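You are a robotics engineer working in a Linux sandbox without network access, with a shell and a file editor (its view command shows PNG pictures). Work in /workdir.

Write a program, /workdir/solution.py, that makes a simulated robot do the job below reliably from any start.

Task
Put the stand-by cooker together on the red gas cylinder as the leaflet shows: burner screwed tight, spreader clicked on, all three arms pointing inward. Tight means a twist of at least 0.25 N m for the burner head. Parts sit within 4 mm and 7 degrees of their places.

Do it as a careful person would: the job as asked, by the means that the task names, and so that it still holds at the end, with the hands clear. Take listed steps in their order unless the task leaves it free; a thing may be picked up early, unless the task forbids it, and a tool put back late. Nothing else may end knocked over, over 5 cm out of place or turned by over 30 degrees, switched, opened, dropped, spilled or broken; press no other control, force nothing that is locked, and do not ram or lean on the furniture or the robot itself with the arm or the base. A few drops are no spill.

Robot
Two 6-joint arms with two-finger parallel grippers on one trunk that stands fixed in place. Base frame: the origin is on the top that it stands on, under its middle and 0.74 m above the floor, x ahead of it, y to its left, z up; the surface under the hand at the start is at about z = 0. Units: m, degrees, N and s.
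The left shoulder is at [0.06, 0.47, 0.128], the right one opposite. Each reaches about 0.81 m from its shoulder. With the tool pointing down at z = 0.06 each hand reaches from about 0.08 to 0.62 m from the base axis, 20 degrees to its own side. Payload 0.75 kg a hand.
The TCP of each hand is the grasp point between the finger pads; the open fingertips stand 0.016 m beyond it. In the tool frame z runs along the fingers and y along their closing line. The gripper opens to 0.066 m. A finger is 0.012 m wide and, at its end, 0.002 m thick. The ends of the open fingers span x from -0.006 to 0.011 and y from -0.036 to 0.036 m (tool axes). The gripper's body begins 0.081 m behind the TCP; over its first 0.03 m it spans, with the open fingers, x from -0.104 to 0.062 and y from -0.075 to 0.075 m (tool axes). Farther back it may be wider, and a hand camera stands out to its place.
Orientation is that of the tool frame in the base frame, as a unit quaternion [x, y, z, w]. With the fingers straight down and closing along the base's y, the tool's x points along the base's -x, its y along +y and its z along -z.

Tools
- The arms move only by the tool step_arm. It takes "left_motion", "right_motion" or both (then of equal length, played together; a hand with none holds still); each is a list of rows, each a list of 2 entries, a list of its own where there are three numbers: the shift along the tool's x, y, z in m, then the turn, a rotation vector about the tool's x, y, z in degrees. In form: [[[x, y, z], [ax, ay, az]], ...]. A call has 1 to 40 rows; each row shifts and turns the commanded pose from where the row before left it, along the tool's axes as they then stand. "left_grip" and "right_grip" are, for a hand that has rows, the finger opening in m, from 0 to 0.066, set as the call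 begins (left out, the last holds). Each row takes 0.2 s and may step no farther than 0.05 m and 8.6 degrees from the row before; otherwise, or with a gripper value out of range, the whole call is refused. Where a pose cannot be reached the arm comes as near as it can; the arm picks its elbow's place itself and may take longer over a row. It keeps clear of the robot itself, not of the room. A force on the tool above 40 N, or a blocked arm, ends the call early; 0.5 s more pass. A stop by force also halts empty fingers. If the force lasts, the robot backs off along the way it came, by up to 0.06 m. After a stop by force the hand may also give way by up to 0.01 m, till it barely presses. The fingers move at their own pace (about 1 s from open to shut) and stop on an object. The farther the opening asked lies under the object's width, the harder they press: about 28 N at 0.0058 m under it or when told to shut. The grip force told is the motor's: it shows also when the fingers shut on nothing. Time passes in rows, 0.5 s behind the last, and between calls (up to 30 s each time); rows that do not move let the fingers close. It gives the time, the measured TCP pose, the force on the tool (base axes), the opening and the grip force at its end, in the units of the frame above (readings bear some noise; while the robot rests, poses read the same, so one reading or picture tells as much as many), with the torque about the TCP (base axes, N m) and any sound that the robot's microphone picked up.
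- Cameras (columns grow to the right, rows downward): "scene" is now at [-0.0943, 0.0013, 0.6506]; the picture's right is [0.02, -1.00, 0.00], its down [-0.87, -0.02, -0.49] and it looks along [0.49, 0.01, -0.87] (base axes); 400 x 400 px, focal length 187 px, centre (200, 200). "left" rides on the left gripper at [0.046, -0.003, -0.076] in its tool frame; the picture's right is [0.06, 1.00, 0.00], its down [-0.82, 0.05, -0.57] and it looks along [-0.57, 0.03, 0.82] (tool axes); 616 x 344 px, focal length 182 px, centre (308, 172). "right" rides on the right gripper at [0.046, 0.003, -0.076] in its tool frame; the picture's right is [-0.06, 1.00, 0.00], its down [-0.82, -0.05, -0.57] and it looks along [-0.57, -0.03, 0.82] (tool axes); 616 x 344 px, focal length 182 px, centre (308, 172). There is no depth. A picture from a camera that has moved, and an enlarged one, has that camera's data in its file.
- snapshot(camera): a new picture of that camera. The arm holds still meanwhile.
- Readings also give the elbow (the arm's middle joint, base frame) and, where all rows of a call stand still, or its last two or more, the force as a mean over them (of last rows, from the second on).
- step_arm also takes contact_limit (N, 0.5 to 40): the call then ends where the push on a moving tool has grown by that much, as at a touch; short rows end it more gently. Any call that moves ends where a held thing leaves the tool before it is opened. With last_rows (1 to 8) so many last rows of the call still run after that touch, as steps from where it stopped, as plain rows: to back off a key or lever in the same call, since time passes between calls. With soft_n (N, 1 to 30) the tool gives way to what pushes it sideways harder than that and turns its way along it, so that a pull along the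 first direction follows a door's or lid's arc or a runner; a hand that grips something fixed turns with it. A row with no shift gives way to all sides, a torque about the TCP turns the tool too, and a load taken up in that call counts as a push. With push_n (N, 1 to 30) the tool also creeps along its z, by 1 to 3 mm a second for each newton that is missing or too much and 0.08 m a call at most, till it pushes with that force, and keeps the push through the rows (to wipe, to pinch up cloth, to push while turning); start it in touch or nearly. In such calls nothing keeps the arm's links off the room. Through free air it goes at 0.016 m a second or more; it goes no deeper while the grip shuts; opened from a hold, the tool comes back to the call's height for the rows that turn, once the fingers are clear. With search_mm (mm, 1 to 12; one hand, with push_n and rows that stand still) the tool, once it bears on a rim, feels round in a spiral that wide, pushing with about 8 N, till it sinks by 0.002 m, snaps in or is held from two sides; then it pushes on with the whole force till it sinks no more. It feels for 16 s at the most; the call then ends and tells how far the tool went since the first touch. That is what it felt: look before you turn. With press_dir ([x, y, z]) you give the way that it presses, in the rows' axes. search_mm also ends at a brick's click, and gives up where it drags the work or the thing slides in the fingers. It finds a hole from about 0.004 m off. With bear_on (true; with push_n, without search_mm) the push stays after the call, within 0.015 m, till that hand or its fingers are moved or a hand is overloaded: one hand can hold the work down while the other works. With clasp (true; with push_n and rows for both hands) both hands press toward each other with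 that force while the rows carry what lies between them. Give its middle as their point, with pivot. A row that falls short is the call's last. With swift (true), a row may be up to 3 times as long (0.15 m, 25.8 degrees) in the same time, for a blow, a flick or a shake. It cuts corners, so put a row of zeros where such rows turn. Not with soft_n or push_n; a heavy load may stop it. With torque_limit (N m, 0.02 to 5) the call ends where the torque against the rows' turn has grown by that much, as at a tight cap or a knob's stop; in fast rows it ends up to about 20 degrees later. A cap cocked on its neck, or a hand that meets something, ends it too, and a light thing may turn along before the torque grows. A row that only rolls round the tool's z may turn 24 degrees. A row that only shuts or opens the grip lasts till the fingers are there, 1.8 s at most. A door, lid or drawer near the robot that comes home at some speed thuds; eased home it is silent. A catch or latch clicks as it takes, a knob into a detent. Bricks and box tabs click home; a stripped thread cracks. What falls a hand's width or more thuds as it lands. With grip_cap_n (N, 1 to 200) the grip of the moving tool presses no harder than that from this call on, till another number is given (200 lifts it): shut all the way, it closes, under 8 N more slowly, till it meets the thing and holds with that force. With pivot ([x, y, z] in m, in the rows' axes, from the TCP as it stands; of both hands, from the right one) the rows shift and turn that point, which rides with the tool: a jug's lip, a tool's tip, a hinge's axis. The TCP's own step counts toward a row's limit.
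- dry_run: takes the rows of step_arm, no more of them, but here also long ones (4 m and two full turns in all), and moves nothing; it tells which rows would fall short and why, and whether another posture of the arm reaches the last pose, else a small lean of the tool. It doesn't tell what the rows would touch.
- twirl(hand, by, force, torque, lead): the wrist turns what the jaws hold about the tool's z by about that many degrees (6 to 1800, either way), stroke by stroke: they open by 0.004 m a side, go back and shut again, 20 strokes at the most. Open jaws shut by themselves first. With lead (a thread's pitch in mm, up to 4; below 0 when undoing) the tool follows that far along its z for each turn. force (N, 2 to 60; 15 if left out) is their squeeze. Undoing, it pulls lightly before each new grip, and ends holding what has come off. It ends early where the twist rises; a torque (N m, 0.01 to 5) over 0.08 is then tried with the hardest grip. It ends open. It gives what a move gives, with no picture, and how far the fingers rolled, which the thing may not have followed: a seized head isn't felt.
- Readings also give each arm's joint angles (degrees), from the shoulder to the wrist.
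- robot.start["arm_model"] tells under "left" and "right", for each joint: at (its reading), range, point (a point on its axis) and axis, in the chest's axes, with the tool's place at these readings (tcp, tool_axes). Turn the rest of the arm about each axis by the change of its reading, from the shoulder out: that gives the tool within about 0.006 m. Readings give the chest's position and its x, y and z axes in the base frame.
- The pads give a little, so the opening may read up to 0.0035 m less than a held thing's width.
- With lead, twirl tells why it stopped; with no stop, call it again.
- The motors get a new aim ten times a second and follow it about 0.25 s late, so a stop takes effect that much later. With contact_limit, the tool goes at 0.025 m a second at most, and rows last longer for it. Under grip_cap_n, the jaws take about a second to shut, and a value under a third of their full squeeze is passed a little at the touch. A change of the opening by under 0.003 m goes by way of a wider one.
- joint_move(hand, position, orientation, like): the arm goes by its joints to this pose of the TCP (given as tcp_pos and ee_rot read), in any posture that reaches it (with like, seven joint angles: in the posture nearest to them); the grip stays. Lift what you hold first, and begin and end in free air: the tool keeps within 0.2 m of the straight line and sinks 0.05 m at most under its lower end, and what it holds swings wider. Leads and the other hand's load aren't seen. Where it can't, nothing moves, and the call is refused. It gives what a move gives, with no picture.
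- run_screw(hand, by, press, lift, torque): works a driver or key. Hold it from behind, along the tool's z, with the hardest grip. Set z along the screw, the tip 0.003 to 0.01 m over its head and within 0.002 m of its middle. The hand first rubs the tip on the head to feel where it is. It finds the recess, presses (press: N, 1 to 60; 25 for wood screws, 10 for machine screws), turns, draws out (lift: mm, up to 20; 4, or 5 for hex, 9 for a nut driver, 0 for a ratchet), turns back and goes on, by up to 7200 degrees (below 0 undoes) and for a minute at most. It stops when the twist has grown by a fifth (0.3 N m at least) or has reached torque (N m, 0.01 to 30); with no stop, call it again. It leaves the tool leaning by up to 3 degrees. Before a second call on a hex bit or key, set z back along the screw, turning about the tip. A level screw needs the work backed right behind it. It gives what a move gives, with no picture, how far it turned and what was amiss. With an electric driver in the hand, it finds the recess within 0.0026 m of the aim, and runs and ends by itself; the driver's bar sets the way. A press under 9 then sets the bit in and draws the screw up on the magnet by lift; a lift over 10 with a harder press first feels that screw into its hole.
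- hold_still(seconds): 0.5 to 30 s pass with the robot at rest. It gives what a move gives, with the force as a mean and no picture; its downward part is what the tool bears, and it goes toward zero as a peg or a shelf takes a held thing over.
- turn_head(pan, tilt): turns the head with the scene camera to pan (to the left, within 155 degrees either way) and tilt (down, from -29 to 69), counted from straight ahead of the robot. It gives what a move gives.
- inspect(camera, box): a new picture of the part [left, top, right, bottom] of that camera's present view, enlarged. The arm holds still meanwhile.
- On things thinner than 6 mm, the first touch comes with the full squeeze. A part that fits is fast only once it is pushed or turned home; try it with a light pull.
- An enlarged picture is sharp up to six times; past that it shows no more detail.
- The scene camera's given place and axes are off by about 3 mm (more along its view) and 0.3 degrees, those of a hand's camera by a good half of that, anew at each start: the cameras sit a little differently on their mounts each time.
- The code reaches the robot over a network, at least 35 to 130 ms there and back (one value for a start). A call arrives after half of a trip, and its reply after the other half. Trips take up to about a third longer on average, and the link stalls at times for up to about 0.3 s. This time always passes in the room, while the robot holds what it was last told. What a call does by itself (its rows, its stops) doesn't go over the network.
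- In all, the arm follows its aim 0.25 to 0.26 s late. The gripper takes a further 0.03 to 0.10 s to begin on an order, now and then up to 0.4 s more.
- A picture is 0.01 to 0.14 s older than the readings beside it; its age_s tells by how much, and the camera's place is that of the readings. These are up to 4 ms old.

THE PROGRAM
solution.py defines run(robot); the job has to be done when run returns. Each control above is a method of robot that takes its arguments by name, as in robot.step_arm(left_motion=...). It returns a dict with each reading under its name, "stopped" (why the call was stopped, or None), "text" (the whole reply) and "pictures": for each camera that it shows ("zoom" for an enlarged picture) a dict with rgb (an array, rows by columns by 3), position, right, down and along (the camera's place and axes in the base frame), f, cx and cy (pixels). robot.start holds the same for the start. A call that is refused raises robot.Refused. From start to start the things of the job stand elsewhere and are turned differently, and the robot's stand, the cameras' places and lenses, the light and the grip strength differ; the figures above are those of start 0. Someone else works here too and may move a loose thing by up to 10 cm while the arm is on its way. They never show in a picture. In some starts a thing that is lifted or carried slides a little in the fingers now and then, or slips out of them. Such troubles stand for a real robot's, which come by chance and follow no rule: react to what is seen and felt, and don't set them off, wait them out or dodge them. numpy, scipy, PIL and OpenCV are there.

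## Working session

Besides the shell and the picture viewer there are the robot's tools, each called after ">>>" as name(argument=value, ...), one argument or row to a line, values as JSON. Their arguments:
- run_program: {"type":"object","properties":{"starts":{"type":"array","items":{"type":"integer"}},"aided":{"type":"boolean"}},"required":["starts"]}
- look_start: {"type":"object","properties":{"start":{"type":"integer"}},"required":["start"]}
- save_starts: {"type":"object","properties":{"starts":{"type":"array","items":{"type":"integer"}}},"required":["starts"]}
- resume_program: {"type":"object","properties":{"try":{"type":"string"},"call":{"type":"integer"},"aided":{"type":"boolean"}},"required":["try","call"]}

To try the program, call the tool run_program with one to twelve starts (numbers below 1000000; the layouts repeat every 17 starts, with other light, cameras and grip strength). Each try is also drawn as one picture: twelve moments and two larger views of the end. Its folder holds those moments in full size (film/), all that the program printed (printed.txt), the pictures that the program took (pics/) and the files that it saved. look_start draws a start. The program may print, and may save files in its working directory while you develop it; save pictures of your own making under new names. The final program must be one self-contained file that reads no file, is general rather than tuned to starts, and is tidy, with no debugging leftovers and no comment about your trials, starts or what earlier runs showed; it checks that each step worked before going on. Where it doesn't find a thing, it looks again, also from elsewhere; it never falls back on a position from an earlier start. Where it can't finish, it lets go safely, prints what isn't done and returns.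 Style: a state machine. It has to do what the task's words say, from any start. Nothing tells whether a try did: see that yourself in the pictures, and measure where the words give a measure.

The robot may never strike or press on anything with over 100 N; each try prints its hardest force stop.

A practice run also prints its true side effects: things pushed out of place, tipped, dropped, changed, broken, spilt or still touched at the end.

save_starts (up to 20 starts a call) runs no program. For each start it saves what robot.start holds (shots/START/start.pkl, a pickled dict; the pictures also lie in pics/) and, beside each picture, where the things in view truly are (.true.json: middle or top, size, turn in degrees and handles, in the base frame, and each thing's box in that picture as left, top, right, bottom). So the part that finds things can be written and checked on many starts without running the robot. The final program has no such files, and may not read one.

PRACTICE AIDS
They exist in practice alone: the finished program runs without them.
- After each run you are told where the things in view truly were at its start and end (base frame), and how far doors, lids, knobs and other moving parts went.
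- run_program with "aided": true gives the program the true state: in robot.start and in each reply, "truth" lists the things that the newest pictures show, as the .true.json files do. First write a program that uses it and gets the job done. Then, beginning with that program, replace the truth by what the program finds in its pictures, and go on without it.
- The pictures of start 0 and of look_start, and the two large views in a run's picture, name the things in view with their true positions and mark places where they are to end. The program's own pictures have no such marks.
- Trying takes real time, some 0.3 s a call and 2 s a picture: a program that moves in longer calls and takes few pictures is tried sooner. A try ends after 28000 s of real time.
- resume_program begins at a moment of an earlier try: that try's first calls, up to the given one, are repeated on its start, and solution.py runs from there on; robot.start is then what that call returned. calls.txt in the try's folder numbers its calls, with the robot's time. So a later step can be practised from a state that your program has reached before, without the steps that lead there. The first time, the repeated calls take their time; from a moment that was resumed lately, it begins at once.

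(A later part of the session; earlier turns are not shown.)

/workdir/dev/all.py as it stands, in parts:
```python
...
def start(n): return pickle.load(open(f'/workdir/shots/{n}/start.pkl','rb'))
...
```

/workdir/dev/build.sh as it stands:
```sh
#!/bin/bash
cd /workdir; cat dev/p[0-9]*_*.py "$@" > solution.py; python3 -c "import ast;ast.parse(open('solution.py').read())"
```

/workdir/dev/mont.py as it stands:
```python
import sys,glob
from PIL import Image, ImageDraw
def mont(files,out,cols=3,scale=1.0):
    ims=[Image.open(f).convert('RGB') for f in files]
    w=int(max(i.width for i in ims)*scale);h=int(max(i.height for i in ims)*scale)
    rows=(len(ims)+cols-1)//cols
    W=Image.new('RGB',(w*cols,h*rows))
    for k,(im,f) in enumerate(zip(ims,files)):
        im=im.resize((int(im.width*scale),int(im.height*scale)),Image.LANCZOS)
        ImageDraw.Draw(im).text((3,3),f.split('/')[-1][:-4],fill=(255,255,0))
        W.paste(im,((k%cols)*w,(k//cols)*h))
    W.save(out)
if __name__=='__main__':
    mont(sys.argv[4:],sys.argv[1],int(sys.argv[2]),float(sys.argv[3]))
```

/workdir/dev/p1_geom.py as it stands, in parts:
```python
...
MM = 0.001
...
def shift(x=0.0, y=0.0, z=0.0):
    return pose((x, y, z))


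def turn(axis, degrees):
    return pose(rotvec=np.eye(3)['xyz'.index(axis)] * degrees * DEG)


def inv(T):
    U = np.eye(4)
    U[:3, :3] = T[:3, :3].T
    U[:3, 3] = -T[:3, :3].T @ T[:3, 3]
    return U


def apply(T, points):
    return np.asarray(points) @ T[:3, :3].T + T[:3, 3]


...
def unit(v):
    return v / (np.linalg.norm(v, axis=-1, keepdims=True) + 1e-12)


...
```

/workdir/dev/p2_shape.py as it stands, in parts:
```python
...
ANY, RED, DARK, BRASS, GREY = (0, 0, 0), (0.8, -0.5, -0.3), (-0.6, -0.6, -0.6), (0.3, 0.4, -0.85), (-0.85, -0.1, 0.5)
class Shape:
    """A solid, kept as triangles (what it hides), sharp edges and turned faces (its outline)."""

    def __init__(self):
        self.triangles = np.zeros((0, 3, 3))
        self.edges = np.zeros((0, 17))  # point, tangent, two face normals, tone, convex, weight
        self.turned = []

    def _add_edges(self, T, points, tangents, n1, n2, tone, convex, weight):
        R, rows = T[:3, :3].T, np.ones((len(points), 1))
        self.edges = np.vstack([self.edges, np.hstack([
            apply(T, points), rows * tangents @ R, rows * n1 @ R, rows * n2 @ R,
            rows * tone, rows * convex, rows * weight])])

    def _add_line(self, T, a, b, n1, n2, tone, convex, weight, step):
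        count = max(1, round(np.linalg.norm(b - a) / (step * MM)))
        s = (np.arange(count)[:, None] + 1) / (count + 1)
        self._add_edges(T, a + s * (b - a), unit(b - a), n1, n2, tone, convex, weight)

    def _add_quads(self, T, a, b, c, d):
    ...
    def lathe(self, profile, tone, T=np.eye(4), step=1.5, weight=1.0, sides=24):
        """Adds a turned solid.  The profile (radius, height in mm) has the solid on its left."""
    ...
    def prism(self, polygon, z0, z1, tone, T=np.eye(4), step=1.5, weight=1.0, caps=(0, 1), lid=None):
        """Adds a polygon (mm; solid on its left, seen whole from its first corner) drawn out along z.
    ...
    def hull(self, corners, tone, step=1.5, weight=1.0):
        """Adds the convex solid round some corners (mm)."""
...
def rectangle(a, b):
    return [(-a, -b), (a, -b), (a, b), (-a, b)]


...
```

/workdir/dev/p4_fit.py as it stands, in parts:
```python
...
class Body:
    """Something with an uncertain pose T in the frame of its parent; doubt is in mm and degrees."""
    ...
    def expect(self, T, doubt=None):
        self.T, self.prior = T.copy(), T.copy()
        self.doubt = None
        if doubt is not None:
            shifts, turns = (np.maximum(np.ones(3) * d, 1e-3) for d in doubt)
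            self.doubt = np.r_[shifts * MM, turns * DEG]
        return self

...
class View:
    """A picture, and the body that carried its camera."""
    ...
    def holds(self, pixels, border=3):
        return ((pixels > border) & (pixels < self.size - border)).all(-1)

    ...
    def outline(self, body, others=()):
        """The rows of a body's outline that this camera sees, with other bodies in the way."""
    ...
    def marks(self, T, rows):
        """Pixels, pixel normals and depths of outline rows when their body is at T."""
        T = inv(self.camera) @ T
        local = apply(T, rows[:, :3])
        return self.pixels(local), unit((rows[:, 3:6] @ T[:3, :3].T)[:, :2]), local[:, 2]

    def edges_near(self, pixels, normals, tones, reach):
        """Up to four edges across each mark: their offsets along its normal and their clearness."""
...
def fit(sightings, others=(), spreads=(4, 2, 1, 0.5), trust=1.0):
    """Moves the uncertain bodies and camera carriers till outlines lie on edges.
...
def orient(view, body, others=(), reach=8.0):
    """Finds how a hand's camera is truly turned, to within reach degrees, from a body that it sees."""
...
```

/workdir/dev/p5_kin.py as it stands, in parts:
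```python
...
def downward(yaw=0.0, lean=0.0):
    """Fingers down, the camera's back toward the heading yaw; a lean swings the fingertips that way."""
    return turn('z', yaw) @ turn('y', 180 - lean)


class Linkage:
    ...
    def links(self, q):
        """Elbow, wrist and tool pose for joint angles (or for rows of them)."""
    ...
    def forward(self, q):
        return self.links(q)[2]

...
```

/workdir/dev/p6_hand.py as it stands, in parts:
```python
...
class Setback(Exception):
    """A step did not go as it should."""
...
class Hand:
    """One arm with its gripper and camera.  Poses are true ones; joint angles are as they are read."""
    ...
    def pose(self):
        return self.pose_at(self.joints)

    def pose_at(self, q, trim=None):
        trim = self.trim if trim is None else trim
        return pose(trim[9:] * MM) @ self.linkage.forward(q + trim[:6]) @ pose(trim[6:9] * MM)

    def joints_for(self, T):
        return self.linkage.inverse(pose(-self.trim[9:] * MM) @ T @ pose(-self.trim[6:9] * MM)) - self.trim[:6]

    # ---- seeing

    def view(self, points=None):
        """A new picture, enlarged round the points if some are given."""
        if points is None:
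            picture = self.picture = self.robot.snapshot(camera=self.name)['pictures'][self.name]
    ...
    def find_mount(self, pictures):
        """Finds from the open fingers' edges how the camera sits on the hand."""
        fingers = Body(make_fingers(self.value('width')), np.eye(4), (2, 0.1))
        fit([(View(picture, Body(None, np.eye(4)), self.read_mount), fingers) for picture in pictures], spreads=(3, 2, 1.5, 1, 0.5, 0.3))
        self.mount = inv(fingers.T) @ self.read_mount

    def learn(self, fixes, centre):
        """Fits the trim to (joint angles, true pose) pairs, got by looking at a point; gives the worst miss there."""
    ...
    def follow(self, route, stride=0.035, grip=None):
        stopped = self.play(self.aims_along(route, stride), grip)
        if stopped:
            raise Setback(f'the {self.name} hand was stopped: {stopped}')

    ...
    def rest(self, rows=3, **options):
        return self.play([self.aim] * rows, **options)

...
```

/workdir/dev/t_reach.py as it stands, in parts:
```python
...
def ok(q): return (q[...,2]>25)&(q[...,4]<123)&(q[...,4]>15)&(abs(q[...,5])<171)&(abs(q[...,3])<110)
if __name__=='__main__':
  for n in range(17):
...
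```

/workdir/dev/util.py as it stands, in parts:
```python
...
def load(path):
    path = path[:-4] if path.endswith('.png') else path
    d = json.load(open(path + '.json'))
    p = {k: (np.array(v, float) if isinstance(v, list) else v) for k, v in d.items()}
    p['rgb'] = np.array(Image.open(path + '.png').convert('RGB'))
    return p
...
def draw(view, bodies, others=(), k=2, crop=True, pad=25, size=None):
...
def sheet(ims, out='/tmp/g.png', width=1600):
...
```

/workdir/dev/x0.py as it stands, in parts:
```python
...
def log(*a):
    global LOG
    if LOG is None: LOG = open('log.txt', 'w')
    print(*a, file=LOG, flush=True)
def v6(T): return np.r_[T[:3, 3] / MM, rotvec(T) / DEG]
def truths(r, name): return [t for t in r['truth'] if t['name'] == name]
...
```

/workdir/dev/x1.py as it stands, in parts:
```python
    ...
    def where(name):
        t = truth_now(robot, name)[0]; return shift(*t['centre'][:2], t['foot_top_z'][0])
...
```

View /tmp/m.png

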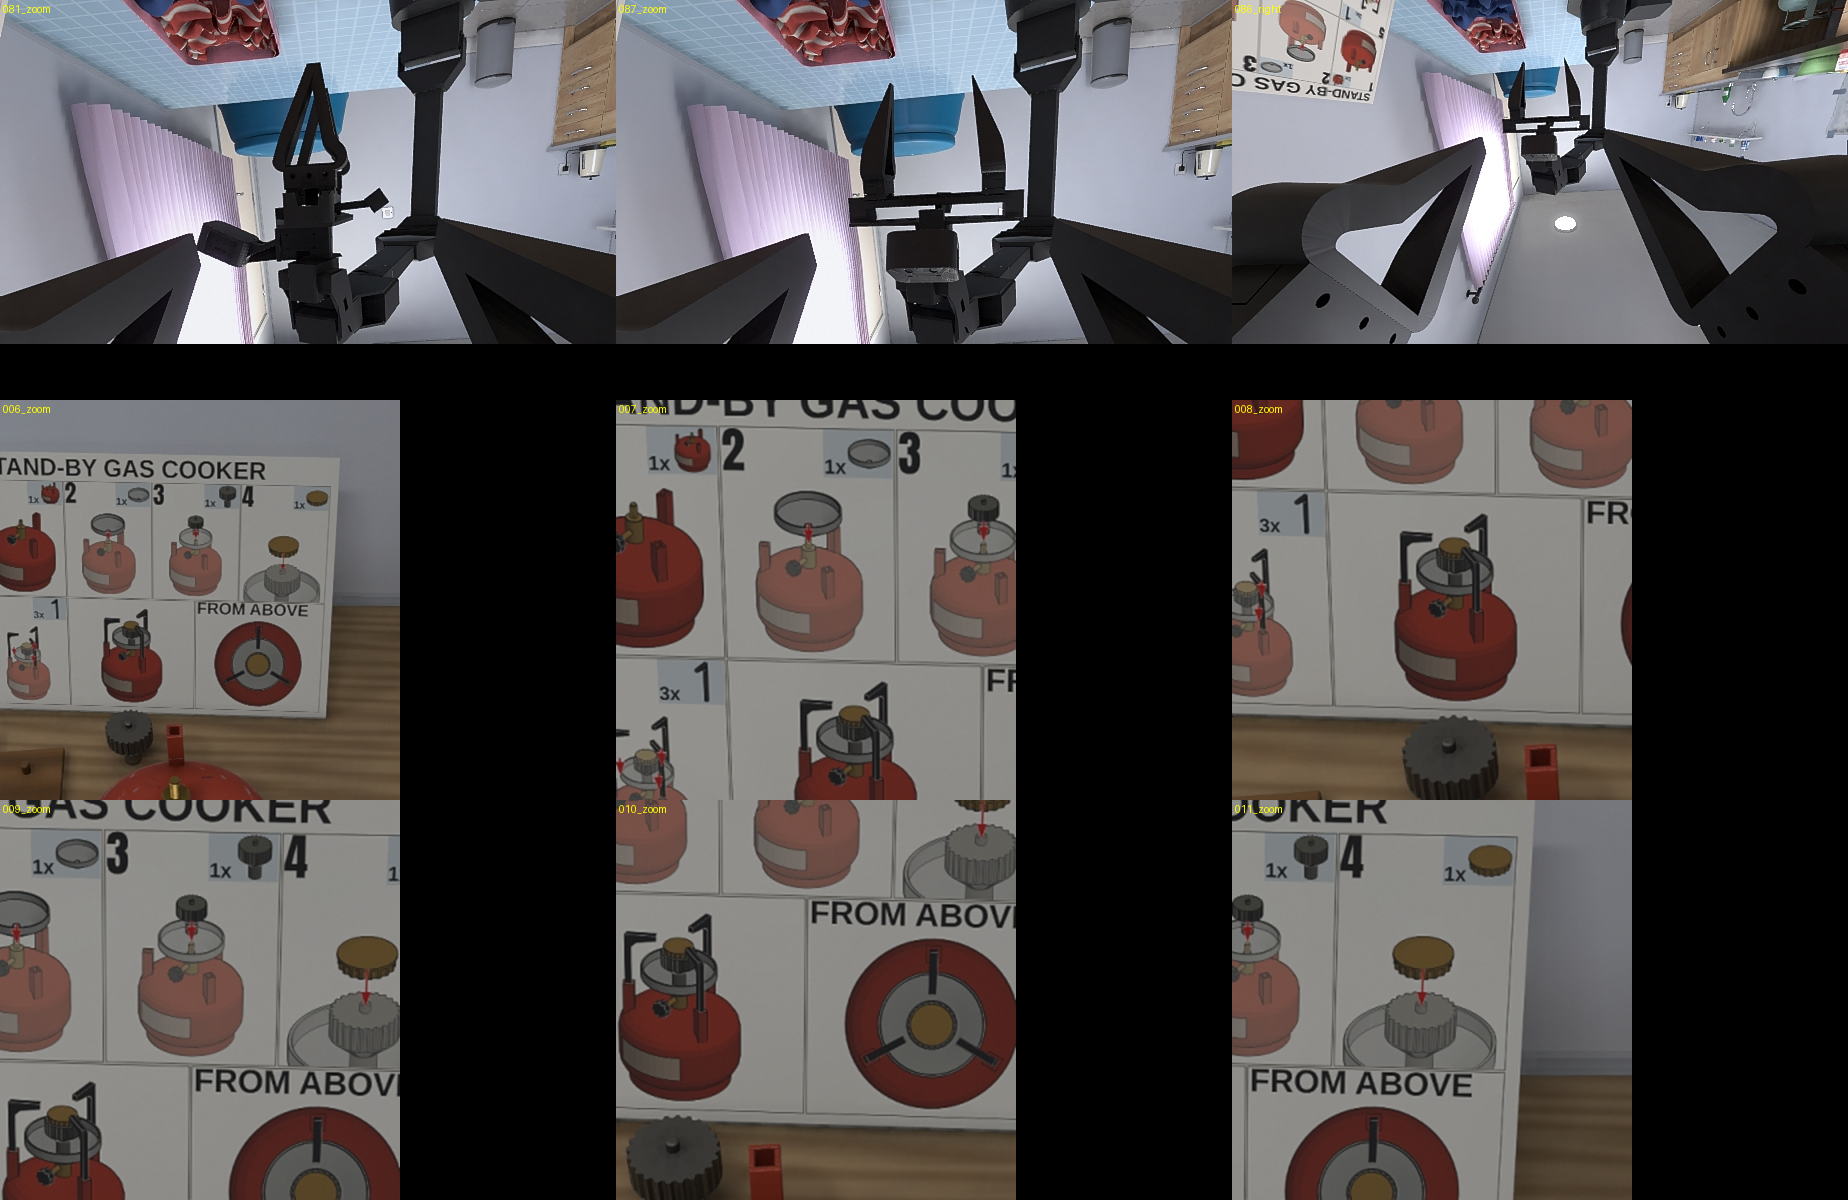

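```bash
cd /workdir; python3 - <<'EOF'
import re
s=open('dev/p2_shape.py').read()
s=s.replace("""        self.turned = []

    def _add_edges""","""        self.turned = []
        self.blocks = []

    def block(self, z0, z1, a=0.0, b=0.0, r=0.0, T=np.eye(4)):
        \"\"\"Adds room (mm) to keep out of: a box of half sides a and b, grown by r round its z.\"\"\"
        self.blocks.append((T @ shift(z=(z0 + z1) / 2 * MM), np.array([a, b, (z1 - z0) / 2]) * MM, r * MM))
        return self

    @property
    def corners(self):
        return self.triangles.reshape(-1, 3)

    def _add_edges""")
s=s.replace('''"""A solid, kept as triangles (what it hides), sharp edges and turned faces (its outline)."""''','''"""A solid, kept as triangles (what it hides), sharp edges and turned faces (its outline) and blocks."""''')
open('dev/p2_shape.py','w').write(s)
EOF
cat > dev/p3_parts.py <<'EOF'
D = dict(zs=158, rs=75, so_a=8, so_b=7, si_a=5.5, si_b=4.5, zv=158, rv=12, stud=4.4, rod=3.6, knob0=44, knob1=58, knobr=12.4, knobz=140.7,
         bs=100, bz=0,
         sh_r=56, sh_h=33, sh_t=2, sh_z1=20, sh_rf=28, sh_tf=2, sh_hole=6,
         hd_r=25.9, hd_top=57, hd_k0=37, hd_c0=24, hd_s=9, hd_pin=4, hd_h=63,
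         sp_r=21.8, sp_r2=20.5, sp_h=12, sp_lip=3,
         ar_a=5, ar_b=4, ar_h=115, ar_l=42, ar_t=8, ar_t2=12, ar_g=6, ar_g2=18, ar_c=1, ar_c2=2,
         ho_a=45, ho_b=85, ho_x=14, ho_t=12, ho_sa=10, ho_sb=9, ho_h=52, ho_d=55)


def make_cylinder(D=D):
    body = np.array([(56, 14.4), (68, 17.8), (77.5, 22.1), (85.8, 25.9), (89.6, 33.1), (91, 42), (90.7, 85), (88.9, 96.4), (84.4, 104.5),
                     (77.5, 111.4), (68.2, 117.5), (55.9, 121.6), (41.4, 124.9), (24, 126.8), (0, 127.5)]) * [D['bs'] / 100, 1] + [0, D['bz']]
    s = Shape().lathe(body, RED, step=2.5, weight=0.5, sides=32)
    s.block(0, 102, r=90).block(0, 115, r=78).block(0, 126, r=56).block(0, 178, r=12)
    s.lathe([(D['rv'], 126), (D['rv'], D['zv']), (0, D['zv'])], ANY, sides=12)
    s.lathe([(D['stud'] + 0.4, D['zv']), (D['stud'], 178), (0, 178)], ANY, sides=8)
    T = shift(z=D['knobz'] * MM) @ turn('y', -90)
    s.lathe([(D['rod'], 12), (D['rod'], D['knob0'])], ANY, T, sides=6).block(12, 60, r=14, T=T)
    s.lathe([(0, D['knob0']), (D['knobr'], D['knob0']), (D['knobr'], D['knob1']), (0, D['knob1'])], DARK, T, sides=10, weight=0.5)
    for k in range(3):
        T = turn('z', 120 * k) @ shift(D['rs'] * MM)
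        s.prism(rectangle(D['so_a'], D['so_b']), 116, D['zs'], RED, T, caps=(1,), lid=rectangle(D['si_a'], D['si_b']))
        s.prism(rectangle(D['si_a'], D['si_b'])[::-1], D['zs'] - 1, D['zs'], ANY, T, caps=(1,), lid=(), weight=1.5)
        s.block(100, 158, 8, 7, T=T)
    return s


def make_shield(D=D):
    r, h, t = D['sh_r'], D['sh_h'], D['sh_t']
    s = Shape().block(0, 12, r=42).block(10, 33, r=56)
    return s.lathe([(D['sh_hole'], 0), (D['sh_rf'] + 0.5, 0), (r, D['sh_z1'] - 1), (r, h), (r - t, h), (r - t, D['sh_z1']), (D['sh_rf'], D['sh_tf']), (D['sh_hole'], D['sh_tf']), (D['sh_hole'], 0)], GREY, step=2.5, sides=32)


def make_head(D=D):
    s = Shape().block(0, 63, r=9).block(30, 57, r=26)
    return s.lathe([(0, 0), (D['hd_s'], 0), (D['hd_s'], D['hd_c0']), (D['hd_r'], D['hd_k0']), (D['hd_r'], D['hd_top']), (D['hd_pin'], D['hd_top']), (D['hd_pin'], D['hd_h']), (0, D['hd_h'])], GREY)


def make_spreader(D=D):
    s = Shape().block(0, 12, r=22).lathe([(0, 0), (D['sp_r2'], 0), (D['sp_r2'], D['sp_h'] - D['sp_lip'])], BRASS, weight=0.5)
    return s.lathe([(0, D['sp_h'] - D['sp_lip']), (D['sp_r'], D['sp_h'] - D['sp_lip']), (D['sp_r'], D['sp_h']), (0, D['sp_h'])], BRASS)


def make_arm(D=D):
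    a, h, c, c2 = D['ar_a'], D['ar_h'], D['ar_c'], D['ar_c2']
    poly = [(a, h - D['ar_g2']), (a + D['ar_g'], h - D['ar_t2']), (D['ar_l'], h - D['ar_t']), (D['ar_l'], h), (-a + c2, h), (-a, h - c2), (-a, 0), (a, 0)]
    s = Shape().block(0, 115, 5, 4).block(103, 115, 23.5, 4, T=shift(18.5 * MM))
    return s.prism(poly, -D['ar_b'], D['ar_b'], DARK, turn('x', 90))


def make_holder(D=D):
    T = shift(D['ho_x'] * MM)
    s = Shape().prism(rectangle(D['ho_a'], D['ho_b']), 0, D['ho_t'], ANY, T, step=4, weight=0.5).block(0, 12, 45, 85, T=T)
    for k in (-1, 0, 1):
        T = shift(y=k * D['ho_d'] * MM)
        s.prism(rectangle(D['ho_sa'], D['ho_sb']), D['ho_t'], D['ho_h'], ANY, T, step=2.5, weight=0.5, caps=(1,), lid=rectangle(5.5, 4.5)).block(0, 52, 11, 10, T=T)
    return s


def make_leaflet():
    """The leaflet's printed face, leaning back from its foot; the wall of leaflets goes on to both sides."""
    T = turn('y', 20)
    return Shape().prism(rectangle(0.5, 210), 0, 282, ANY, T, step=8).block(0, 290, 100, 700, T=T @ shift(0.1))


def make_fingers(width):
    s = Shape()
    tip = [(-2.2, 0.3, 1.3, 16.5), (7.9, 0.3, 1.3, 16.5), (19.4, 2.8, 21.4, -37), (-18.4, 3.9, 21.4, -37)]
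    root = [(20, 4, 26, -36), (-19, 4, 23, -37), (27, 5, 29, -42), (27, 5, 29, -52), (-26, 5, 29, -52), (20, 6, 27, -72), (-20, 6, 27, -72)]
    for side, (corners, weight) in itertools.product((-1, 1), ((tip, 1), (root, 0))):
        s.hull([(x, side * (y + width / 2 / MM), z) for x, *ys, z in corners for y in ys], DARK, 1.0, weight)
    s.edges = s.edges[s.edges[:, 2] > -30 * MM]
    return s


def hand_balls(width):
    """Balls (x, y, z, radius) in the tool's frame that take in the fingers, the gripper and its cameras."""
    levels = [(16, -3, 8, 2), (3, -7, 11, 6), (-10, -10, 14, 11), (-23, -14, 17, 16), (-37, -19, 20, 23), (-50, -26, 27, 29), (-68, -20, 20, 27)]
    fingers = [(x, side * (width / 2 / MM + y), z, 0) for z, x0, x1, thick in levels
               for x in (x0, (x0 + x1) / 2, x1) for y in (thick / 6, thick) for side in (-1, 1)]
    rail = [(0, y, -92, 21) for y in range(-60, 61, 20)]
    cameras = [(50, 0, -84, 14), (30, 0, -88, 10), (-80, -12, -120, 25), (-80, 12, -120, 25), (-45, 0, -130, 22)]
    return np.array(fingers + rail + cameras + [(0, 0, z, 36) for z in (-120, -145, -170, -200)]) * MM


EOF
cat > dev/p7_plan.py <<'EOF'
# ---------------------------------------------------------------------------- finding a way

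class Room:
    """What a hand has to keep clear of: bodies, and a floor that stands for all low things."""

    FAR = 0.05

    def __init__(self, bodies, floor=0.045):
        self.floor = floor
        self.blocks = [(body.world @ T, half, r) for body in bodies for T, half, r in body.shape.blocks]

    def clearance(self, balls):
        """The least distance to anything, for each set of balls."""
        flat = balls.reshape(-1, 4)
        least = np.minimum(flat[:, 2] - self.floor, self.FAR + flat[:, 3])
        x, y = np.ascontiguousarray(flat[:, :2].T)
        for T, half, r in self.blocks:
            reach = np.abs(T[:2, :3]) @ (half + [r, r, 0]) + self.FAR + 0.036
            near = np.nonzero((np.abs(x - T[0, 3]) < reach[0]) & (np.abs(y - T[1, 3]) < reach[1]))[0]
            a, b, c = (np.abs(apply(inv(T), flat[near, :3])) - half).T
            side = np.hypot(np.maximum(a, 0), np.maximum(b, 0)) + np.minimum(np.maximum(a, b), 0) - r
            distance = np.hypot(np.maximum(side, 0), np.maximum(c, 0)) + np.minimum(np.maximum(side, c), 0)
            least[near] = np.minimum(least[near], distance)
        return (least - flat[:, 3]).reshape(balls.shape[:-1]).min(-1)


def strain(q):
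    """How ill a posture suits fine work: 0 for a good one, infinite past the joints' limits."""
    shoulder, elbow, roll, pitch, spin = (q[..., j] for j in range(1, 6))
    excess = [(65 - elbow) / 18, (pitch - 112) / 8, (35 - pitch) / 10, (np.abs(roll) - 65) / 25, (np.abs(spin) - 150) / 15]
    allowed = ((elbow > 20) & (elbow < 150) & (shoulder > -75) & (shoulder < 85) & (pitch > 12) & (pitch < 123)
               & (np.abs(roll) < 125) & (np.abs(spin) < 171))
    return np.where(allowed, (np.maximum(excess, 0) ** 2).sum(0), np.inf)


def find_route(start, goal, clearance, margin=0.02):
    """Joint waypoints from start to goal that keep a margin, or as much of it as the ends allow."""
    weights = np.array([8, 8, 6, 3, 3, 1.5]) * MM  # about how far a degree moves the hand

    def length(a, b):
        return np.linalg.norm((a - b) * weights, axis=-1)

    ends = clearance(np.array([start, goal]))

    def free(a, b):
        q = np.linspace(a, b, int(length(a, b) / 0.015) + 2)
        needed = np.minimum(np.minimum(ends[0] + 0.15 * length(q, start), ends[1] + 0.15 * length(q, goal)) - 3 * MM, margin)
        return (clearance(q) >= needed).all()

    if free(start, goal):
        return [goal]
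    dice = np.random.default_rng(0)
    for spread in (0.5, 1.0, 1.5, 2.0):
        shares = np.clip(dice.uniform(-0.3, 1.3, (160, 1)), 0, 1)
        vias = start + shares * (goal - start) + spread * (dice.normal(size=(160, 6)) * [8, 10, 12, 8, 12, 10] - [0, 14, 0, 0, 0, 0])
        vias = vias[np.isfinite(strain(vias))]
        vias = vias[clearance(vias) > margin]
        firsts = [v for v in vias[np.argsort(length(vias, start))[:40]] if free(start, v)]
        lasts = [v for v in vias[np.argsort(length(vias, goal))[:40]] if free(v, goal)]
        pairs = sorted(itertools.product(firsts, lasts), key=lambda p: length(start, p[0]) + length(*p) + length(p[1], goal))
        for a, b in pairs[:60]:
            if free(a, b):
                return [a, b, goal]
    raise Setback('no free way was found')


def looking(point, distance, yaw, lean):
    """A tool pose whose camera has a point at this distance, in the clear beyond the fingertips."""
    return pose(point) @ downward(yaw, lean) @ shift(0.24 * distance - 0.046, 0, 0.076 - distance)


EOF
python3 - <<'EOF'
s=open('/workdir/dev/p6_hand.py').read()
s=s.replace("""    def pose_at(self, q, trim=None):
        trim = self.trim if trim is None else trim
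        return pose(trim[9:] * MM) @ self.linkage.forward(q + trim[:6]) @ pose(trim[6:9] * MM)
""","""    def pose_at(self, q, trim=None):
        trim = self.trim if trim is None else trim
        return pose(trim[9:] * MM) @ self.linkage.forward(q + trim[:6]) @ pose(trim[6:9] * MM)

    def balls_at(self, q, balls):
        \"\"\"Where the forearm and some balls that ride on the tool are, for rows of joint angles.\"\"\"
        elbow, wrist, T = self.linkage.links(q + self.trim[:6])
        forearm = wrist[..., None, :] + np.linspace(0.12, 1, 7)[:, None] * (elbow - wrist)[..., None, :]
        centres = np.concatenate([balls[:, :3] @ np.swapaxes(T[..., :3, :3], -1, -2) + T[..., None, :3, 3], forearm], -2)
        radii = np.broadcast_to(np.r_[balls[:, 3], np.full(7, 0.036)][:, None], centres.shape[:-1] + (1,))
        return np.concatenate([centres, radii], -1)
""")
open('/workdir/dev/p6_hand.py','w').write(s)
EOF
cat > dev/x4.py <<'EOF'
def run(robot):
    L, R = Hand(robot, 'left'), Hand(robot, 'right')
    R.follow([R.PARK]); L.follow([L.PARK]); robot.turn_head(pan=8, tilt=55)
    S = robot.snapshot(camera='scene')
    def tr(name): return truths(S, name) or truths(robot.start, name)
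    t = tr('small gas cylinder')[0]; cyl = Body(make_cylinder(), shift(*t['centre'][:2]) @ turn('z', t['yaw'] + 90))
    t = tr('arm holder')[0]; ho = Body(make_holder(), shift(*t['centre'][:2]) @ turn('z', t['yaw'] + 180) @ shift(-0.014))
    arms = [Body(make_arm(), shift(0, 0.055 * k, 0.015), parent=ho) for k in (-1, 0, 1)]
    def rp(name, shape): t = tr(name)[0]; return Body(shape, shift(*t['centre'][:2], t['foot_top_z'][0]))
    hd, sp, sh = rp('burner head', make_head()), rp('flame spreader', make_spreader()), rp('wind shield', make_shield())
    t = tr('stand-by cooker leaflet')[0]; lf = Body(make_leaflet(), shift(*t['centre'][:2]) @ turn('z', t['yaw'] + 90) @ shift(-0.0965))
    pole = Body(Shape().block(0, 700, r=45), np.eye(4))
    room = Room([cyl, ho, *arms, hd, sp, sh, lf, pole]); balls = hand_balls(0.066)
    out = []
    for h, jobs in ((R, [('cyl', cyl, (0, 0, 0.14), 0.19, 9), ('holder', ho, (0.015, 0, 0.085), 0.17, 12)]), (L, [('cyl', cyl, (0, 0, 0.14), 0.19, 8), ('head', hd, (0, 0, 0.035), 0.14, 6), ('spreader', sp, (0, 0, 0.006), 0.14, 4)])):
        clear = lambda q: room.clearance(h.balls_at(q, balls))
        for name, body, p, dist, count in jobs:
            P = apply(body.T, p)
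            opts = [(y, l) for y in range(0, 360, 15) for l in (0, 20, 35, 50, 65)]
            Ts = np.array([looking(P, dist, *o) for o in opts]); Q = h.joints_for(Ts)
            good = np.nonzero(np.isfinite(strain(Q)) & (clear(Q) > 0.015) & (Q[:, 2] > 30))[0]
            dirs = np.array([unit(apply(T, [0.046, 0, -0.076]) - P) for T in Ts])
            chosen = [good[np.argmin(strain(Q[good]))]]
            while len(chosen) < min(count, len(good)):
                chosen.append(good[np.argmax([min(np.linalg.norm(dirs[i] - dirs[j]) for j in chosen) for i in good])])
            while chosen:
                i = min(chosen, key=lambda i: np.abs(Q[i] - h.joints).sum()); chosen.remove(i)
                try: route = find_route(h.joints, Q[i], clear)
                except Setback: log('no route', opts[i]); continue
                h.follow(route); h.rest(4); log(name, opts[i], len(route))
                for v in (h.view(), h.view(apply(body.T, body.shape.corners if name != 'holder' else [[0.05, 0.06, 0.135], [0.05, -0.06, 0.135], [-0.01, 0.06, 0.135], [-0.01, -0.06, 0.135], [0, 0.06, 0.04], [0, -0.06, 0.04]]) if name != 'cyl' else apply(body.T, [[0.085 * np.cos(a), 0.085 * np.sin(a), z] for a in (0, 2.1, 4.2) for z in (0.13, 0.17)]))):
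                    out.append((h.name, name, dict(rgb=cv2.imencode('.png', v.rgb)[1], f=v.f, cx=v.centre[0], cy=v.centre[1]), v.joints, h.read_mount, body.T))
        h.follow(find_route(h.joints, h.PARK, clear))
    pickle.dump((out, S['truth'], robot.start['arm_model']), open('data.pkl', 'wb'))
EOF
dev/build.sh dev/x0.py dev/x4.py
```

```text
(no output)
```

>>> run_program(
  starts=[7],
  aided=true,
)

```text
start 7: the program ran to its end; ended at 201 s after 162 calls; force stops 0; side effects: none; picture: runs/016_start7/film.png
truly, at the start (base frame, m): small gas cylinder middle [0.266, 0.075, 0.089], turned -81.0 degrees; wind shield middle [0.229, 0.256, 0.017], turned -91.0 degrees; pot support arm middle [0.23, -0.12, 0.073], turned -74.0 degrees; pot support arm middle [0.283, -0.105, 0.073], turned -74.0 degrees; pot support arm middle [0.336, -0.091, 0.073], turned -74.0 degrees; burner head middle [0.437, 0.112, 0.032], turned 77.0 degrees; flame spreader middle [0.343, 0.281, 0.014], turned 171.0 degrees; arm holder middle [0.284, -0.11, 0.026], turned -74.0 degrees; burner board middle [0.403, 0.288, 0.011], turned -95.0 degrees; fresh quail egg middle [0.25, -0.255, 0.023], turned 139.0 degrees; fresh quail egg middle [0.2, -0.255, 0.023], turned 127.0 degrees; fresh quail egg middle [0.25, -0.305, 0.023], turned -177.0 degrees; fresh quail egg middle [0.2, -0.305, 0.023], turned 49.0 degrees; pulp egg holder middle [0.225, -0.305, 0.007], turned -90.0 degrees; stand-by cooker leaflet middle [0.602, 0.03, 0.133], turned -92.0 degrees; upper egg tier middle [0.395, -0.295, 0.01], turned -90.0 degrees
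truly, at the end (base frame, m): small gas cylinder middle [0.266, 0.075, 0.089], turned -81.0 degrees; wind shield middle [0.229, 0.256, 0.017], turned -91.0 degrees; pot support arm middle [0.23, -0.12, 0.073], turned -74.0 degrees; pot support arm middle [0.283, -0.105, 0.073], turned -74.0 degrees; pot support arm middle [0.336, -0.091, 0.073], turned -74.0 degrees; burner head middle [0.437, 0.112, 0.032], turned 77.0 degrees; flame spreader middle [0.343, 0.281, 0.014], turned 171.0 degrees; fresh quail egg middle [0.2, -0.355, 0.023], turned 5.0 degrees; fresh quail egg middle [0.25, -0.355, 0.023], turned -147.0 degrees; egg rack base middle [0.29, -0.51, 0.016], turned -90.0 degrees; fresh quail egg middle [0.2, -0.305, 0.023], turned 49.0 degrees; fresh quail egg middle [0.25, -0.305, 0.023], turned -177.0 degrees; napkin middle [0.371, 0.456, 0.017], its own corners [[0.444, 0.546, 0.005], [0.281, 0.554, 0.005], [0.278, 0.359, 0.005], [0.47, 0.359, 0.031]], 43% lying open; pulp egg holder middle [0.225, -0.305, 0.007], turned -90.0 degrees; fresh quail egg middle [0.2, -0.255, 0.023], turned 127.0 degrees; fresh quail egg middle [0.25, -0.255, 0.023], turned 139.0 degrees
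```

```bash
cd /workdir; for d in runs/016*; do cat $d/log.txt | tr '\n' ';'; done; python3 dev/mont.py /tmp/m.png 5 0.6 $(ls runs/016*/pics/*zoom.png | sed -n '10,21p;30,39p')
```

```text
cyl (75, 35) 1;cyl (60, 20) 1;cyl (105, 20) 1;cyl (120, 50) 1;cyl (135, 65) 1;cyl (90, 65) 1;cyl (60, 50) 3;cyl (30, 35) 1;cyl (45, 65) 1;holder (30, 35) 3;holder (60, 20) 3;holder (90, 35) 3;holder (135, 20) 1;holder (180, 0) 1;holder (135, 65) 3;holder (180, 35) 3;holder (225, 20) 1;holder (0, 0) 3;holder (330, 35) 3;holder (285, 35) 1;holder (90, 65) 3;cyl (270, 20) 1;cyl (225, 35) 1;cyl (210, 65) 1;cyl (180, 20) 1;cyl (0, 20) 1;cyl (90, 0) 1;cyl (345, 65) 3;cyl (285, 65) 3;head (300, 50) 3;head (270, 50) 3;head (285, 20) 3;head (345, 20) 3;head (90, 0) 3;head (225, 20) 3;spreader (180, 20) 3;spreader (255, 20) 3;spreader (0, 0) 3;spreader (105, 20) 3;
```

View /tmp/m.png

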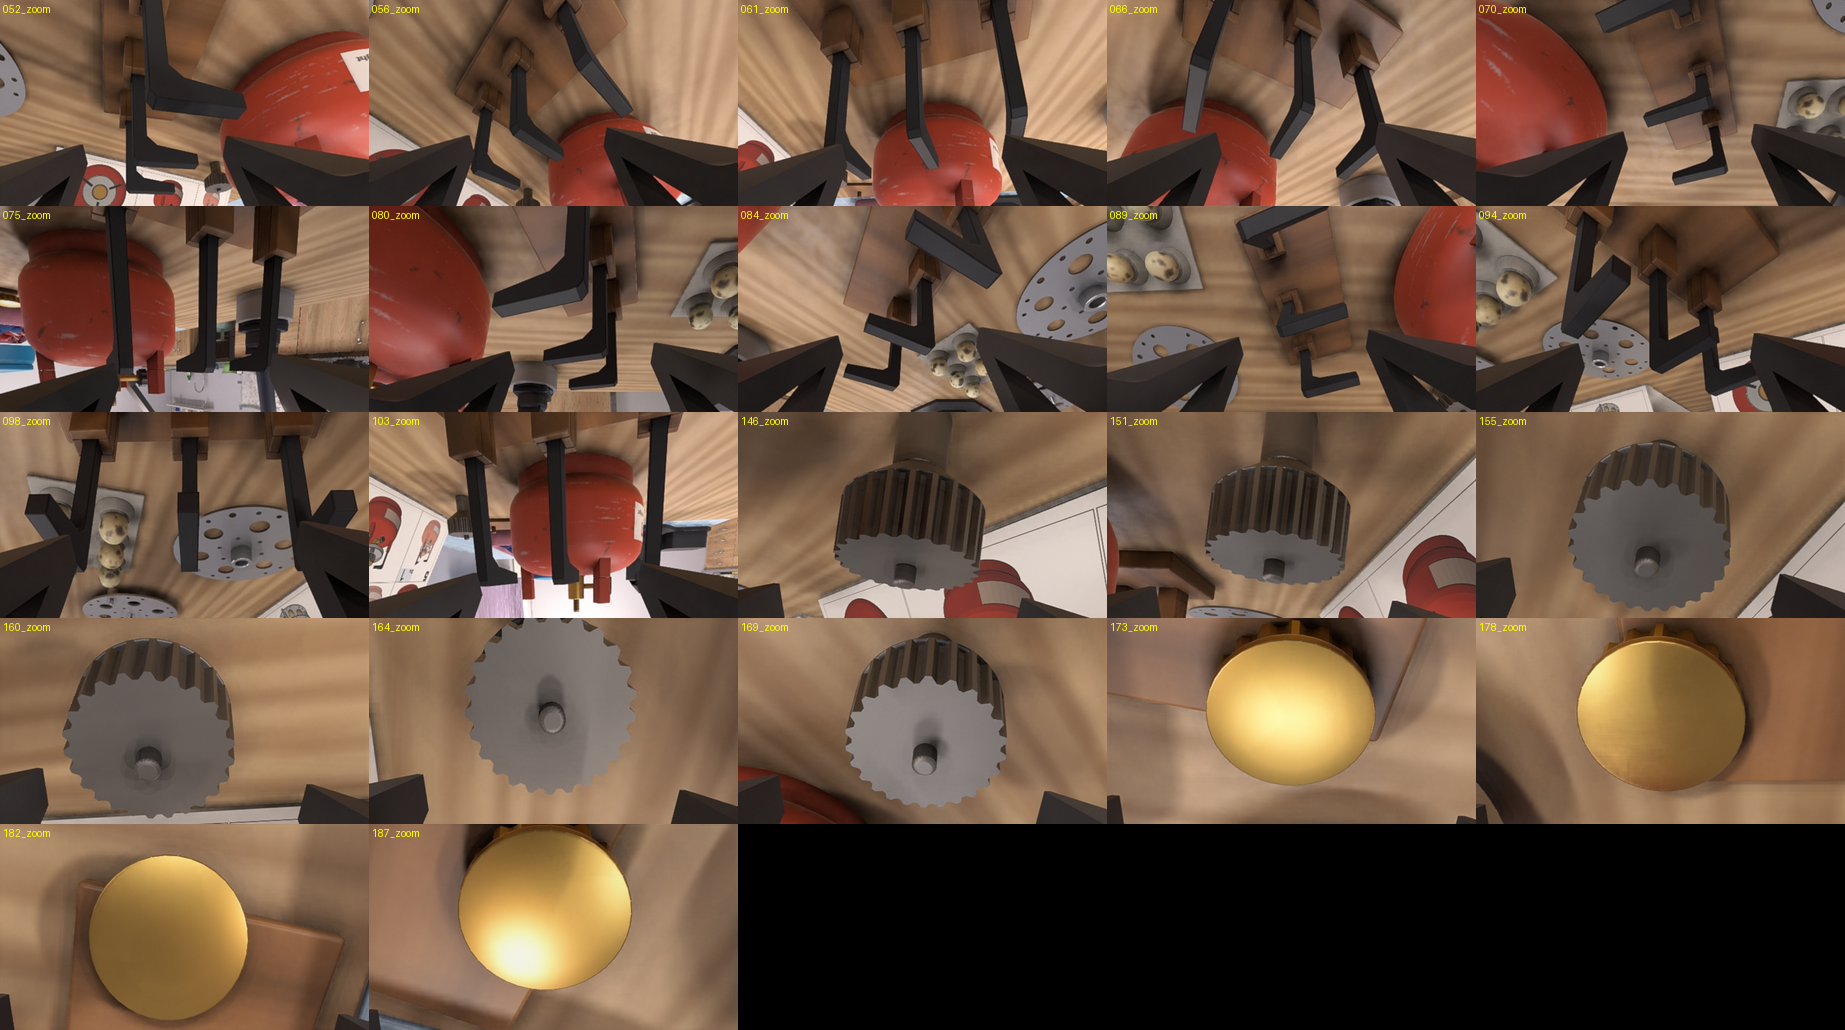

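```bash
cd /workdir/dev; cat > t_tune.py <<'EOF'
from all import *
class FakeRobot:
    def __init__(s,n): s.start=start(n)
out,TR,AM=pickle.load(open('/workdir/runs/016_start7/data.pkl','rb'))
R0=FakeRobot(7); H={h:Hand(R0,h) for h in('left','right')}
def mk(rec,carrier=None):
    hn,name,p,q,mount,T=rec; h=H[hn]
    p=dict(p,rgb=cv2.imdecode(p['rgb'],1))
    v=View(p,carrier or Body(make_fingers(0.066),h.pose_at(q),(10,4)),h.mount); v.joints=q; v.p=p; return v
def setup():
    for hn,h in H.items():
        recs=[r for r in out if r[0]==hn and r[1]=='cyl']
        h.find_mount([mk(r).p for r in recs[::2]]); cyl=Body(make_cylinder(),recs[0][5]); fixes=[]
        for r in recs[::2]:
            v=mk(r); s=orient(v,cyl,[v.carrier]); fixes.append((v.joints,v.carrier.T)); m=h.learn(fixes,cyl.T[:3,3]+[0,0,.14])
        print(hn,s,m,h.trim)
def pairs(name):
    recs=[r for r in out if r[1]==name]; P=[]
    for a,b in zip(recs[::2],recs[1::2]):
        v=mk(a); P.append((v,mk(b,v.carrier)))
    return P,recs[0][5]
def tune2(P,bodies,remake,keys,sweeps=3,delta=0.4,refit=None):
    for it in range(sweeps):
        remake(D)
        for vs in P: fit([(v,b) for v in vs for b in bodies],[vs[0].carrier],(1,.5,.3))
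        if refit: refit()
        def sc(D):
            remake(D); t=0
            for vs in P:
                v=vs[-1]
                for b in bodies:
                    rows=v.outline(b,[*bodies,v.carrier])
                    if len(rows)<5: continue
                    px,nr,dp=v.marks(b.world,rows); o,c=v.edges_near(px,nr,rows[:,6:9],4.); wt=rows[:,9]*v.holds(px)
                    t+=((c*np.exp(-.5*(o/np.hypot(.8,.3*MM*v.f/dp)[:,None])**2)).max(1)@wt)/(wt.sum()+20)
            return t/len(P)/len(bodies)
        s0=sc(D)
        for k in keys:
            d=delta; a,c=sc({**D,k:D[k]-d}),sc({**D,k:D[k]+d}); den=a+c-2*s0
            x=np.clip((a-c)/(2*den),-2,2) if den<0 else 2*np.sign(c-a)
            s1=sc({**D,k:D[k]+x*d})
            if s1>s0: D[k]+=x*d; s0=s1
        print(round(s0,4),{k:round(float(D[k]),2) for k in keys},flush=True)
    remake(D)
if __name__=='__main__':
    setup(); pickle.dump({k:(h.trim,h.mount) for k,h in H.items()},open('/tmp/h7.pkl','wb'))
    P,T=pairs('holder'); ho=Body(make_holder(),T); arms=[Body(make_arm(),shift(0,0.055*k,0.0155),parent=ho) for k in(-1,0,1)]
    for vs in P:
        vs[0].carrier.expect(vs[0].carrier.T,(5,1)); fit([(v,b) for v in vs for b in arms],[vs[0].carrier,ho],(5,4,3,2,1,.5)); print(v6(inv(vs[0].carrier.prior)@vs[0].carrier.T) if 0 else '',end='')
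    sheet([draw(vs[1],[ho,*arms],[vs[0].carrier],k=1.5,crop=False) for vs in (P[0],P[6],P[4],P[9])],width=1900)
EOF
time python3 t_tune.py
```

```text
left 0.6694892725079895 1.6393517417099481 [-0.5371  0.0068 -0.0642  2.1102  2.533   1.7519  0.3417 -0.3267 -2.504   8.8495  1.8879  0.4966]
right 0.7141430269983141 1.9695651900183841 [-0.5524 -0.1358  0.0396  1.5623  0.2139 -1.85    0.8765 -0.2879 -1.9322 -0.0115 -2.138   0.2319]
real	0m8.466s
user	0m8.236s
sys	0m0.472s
```

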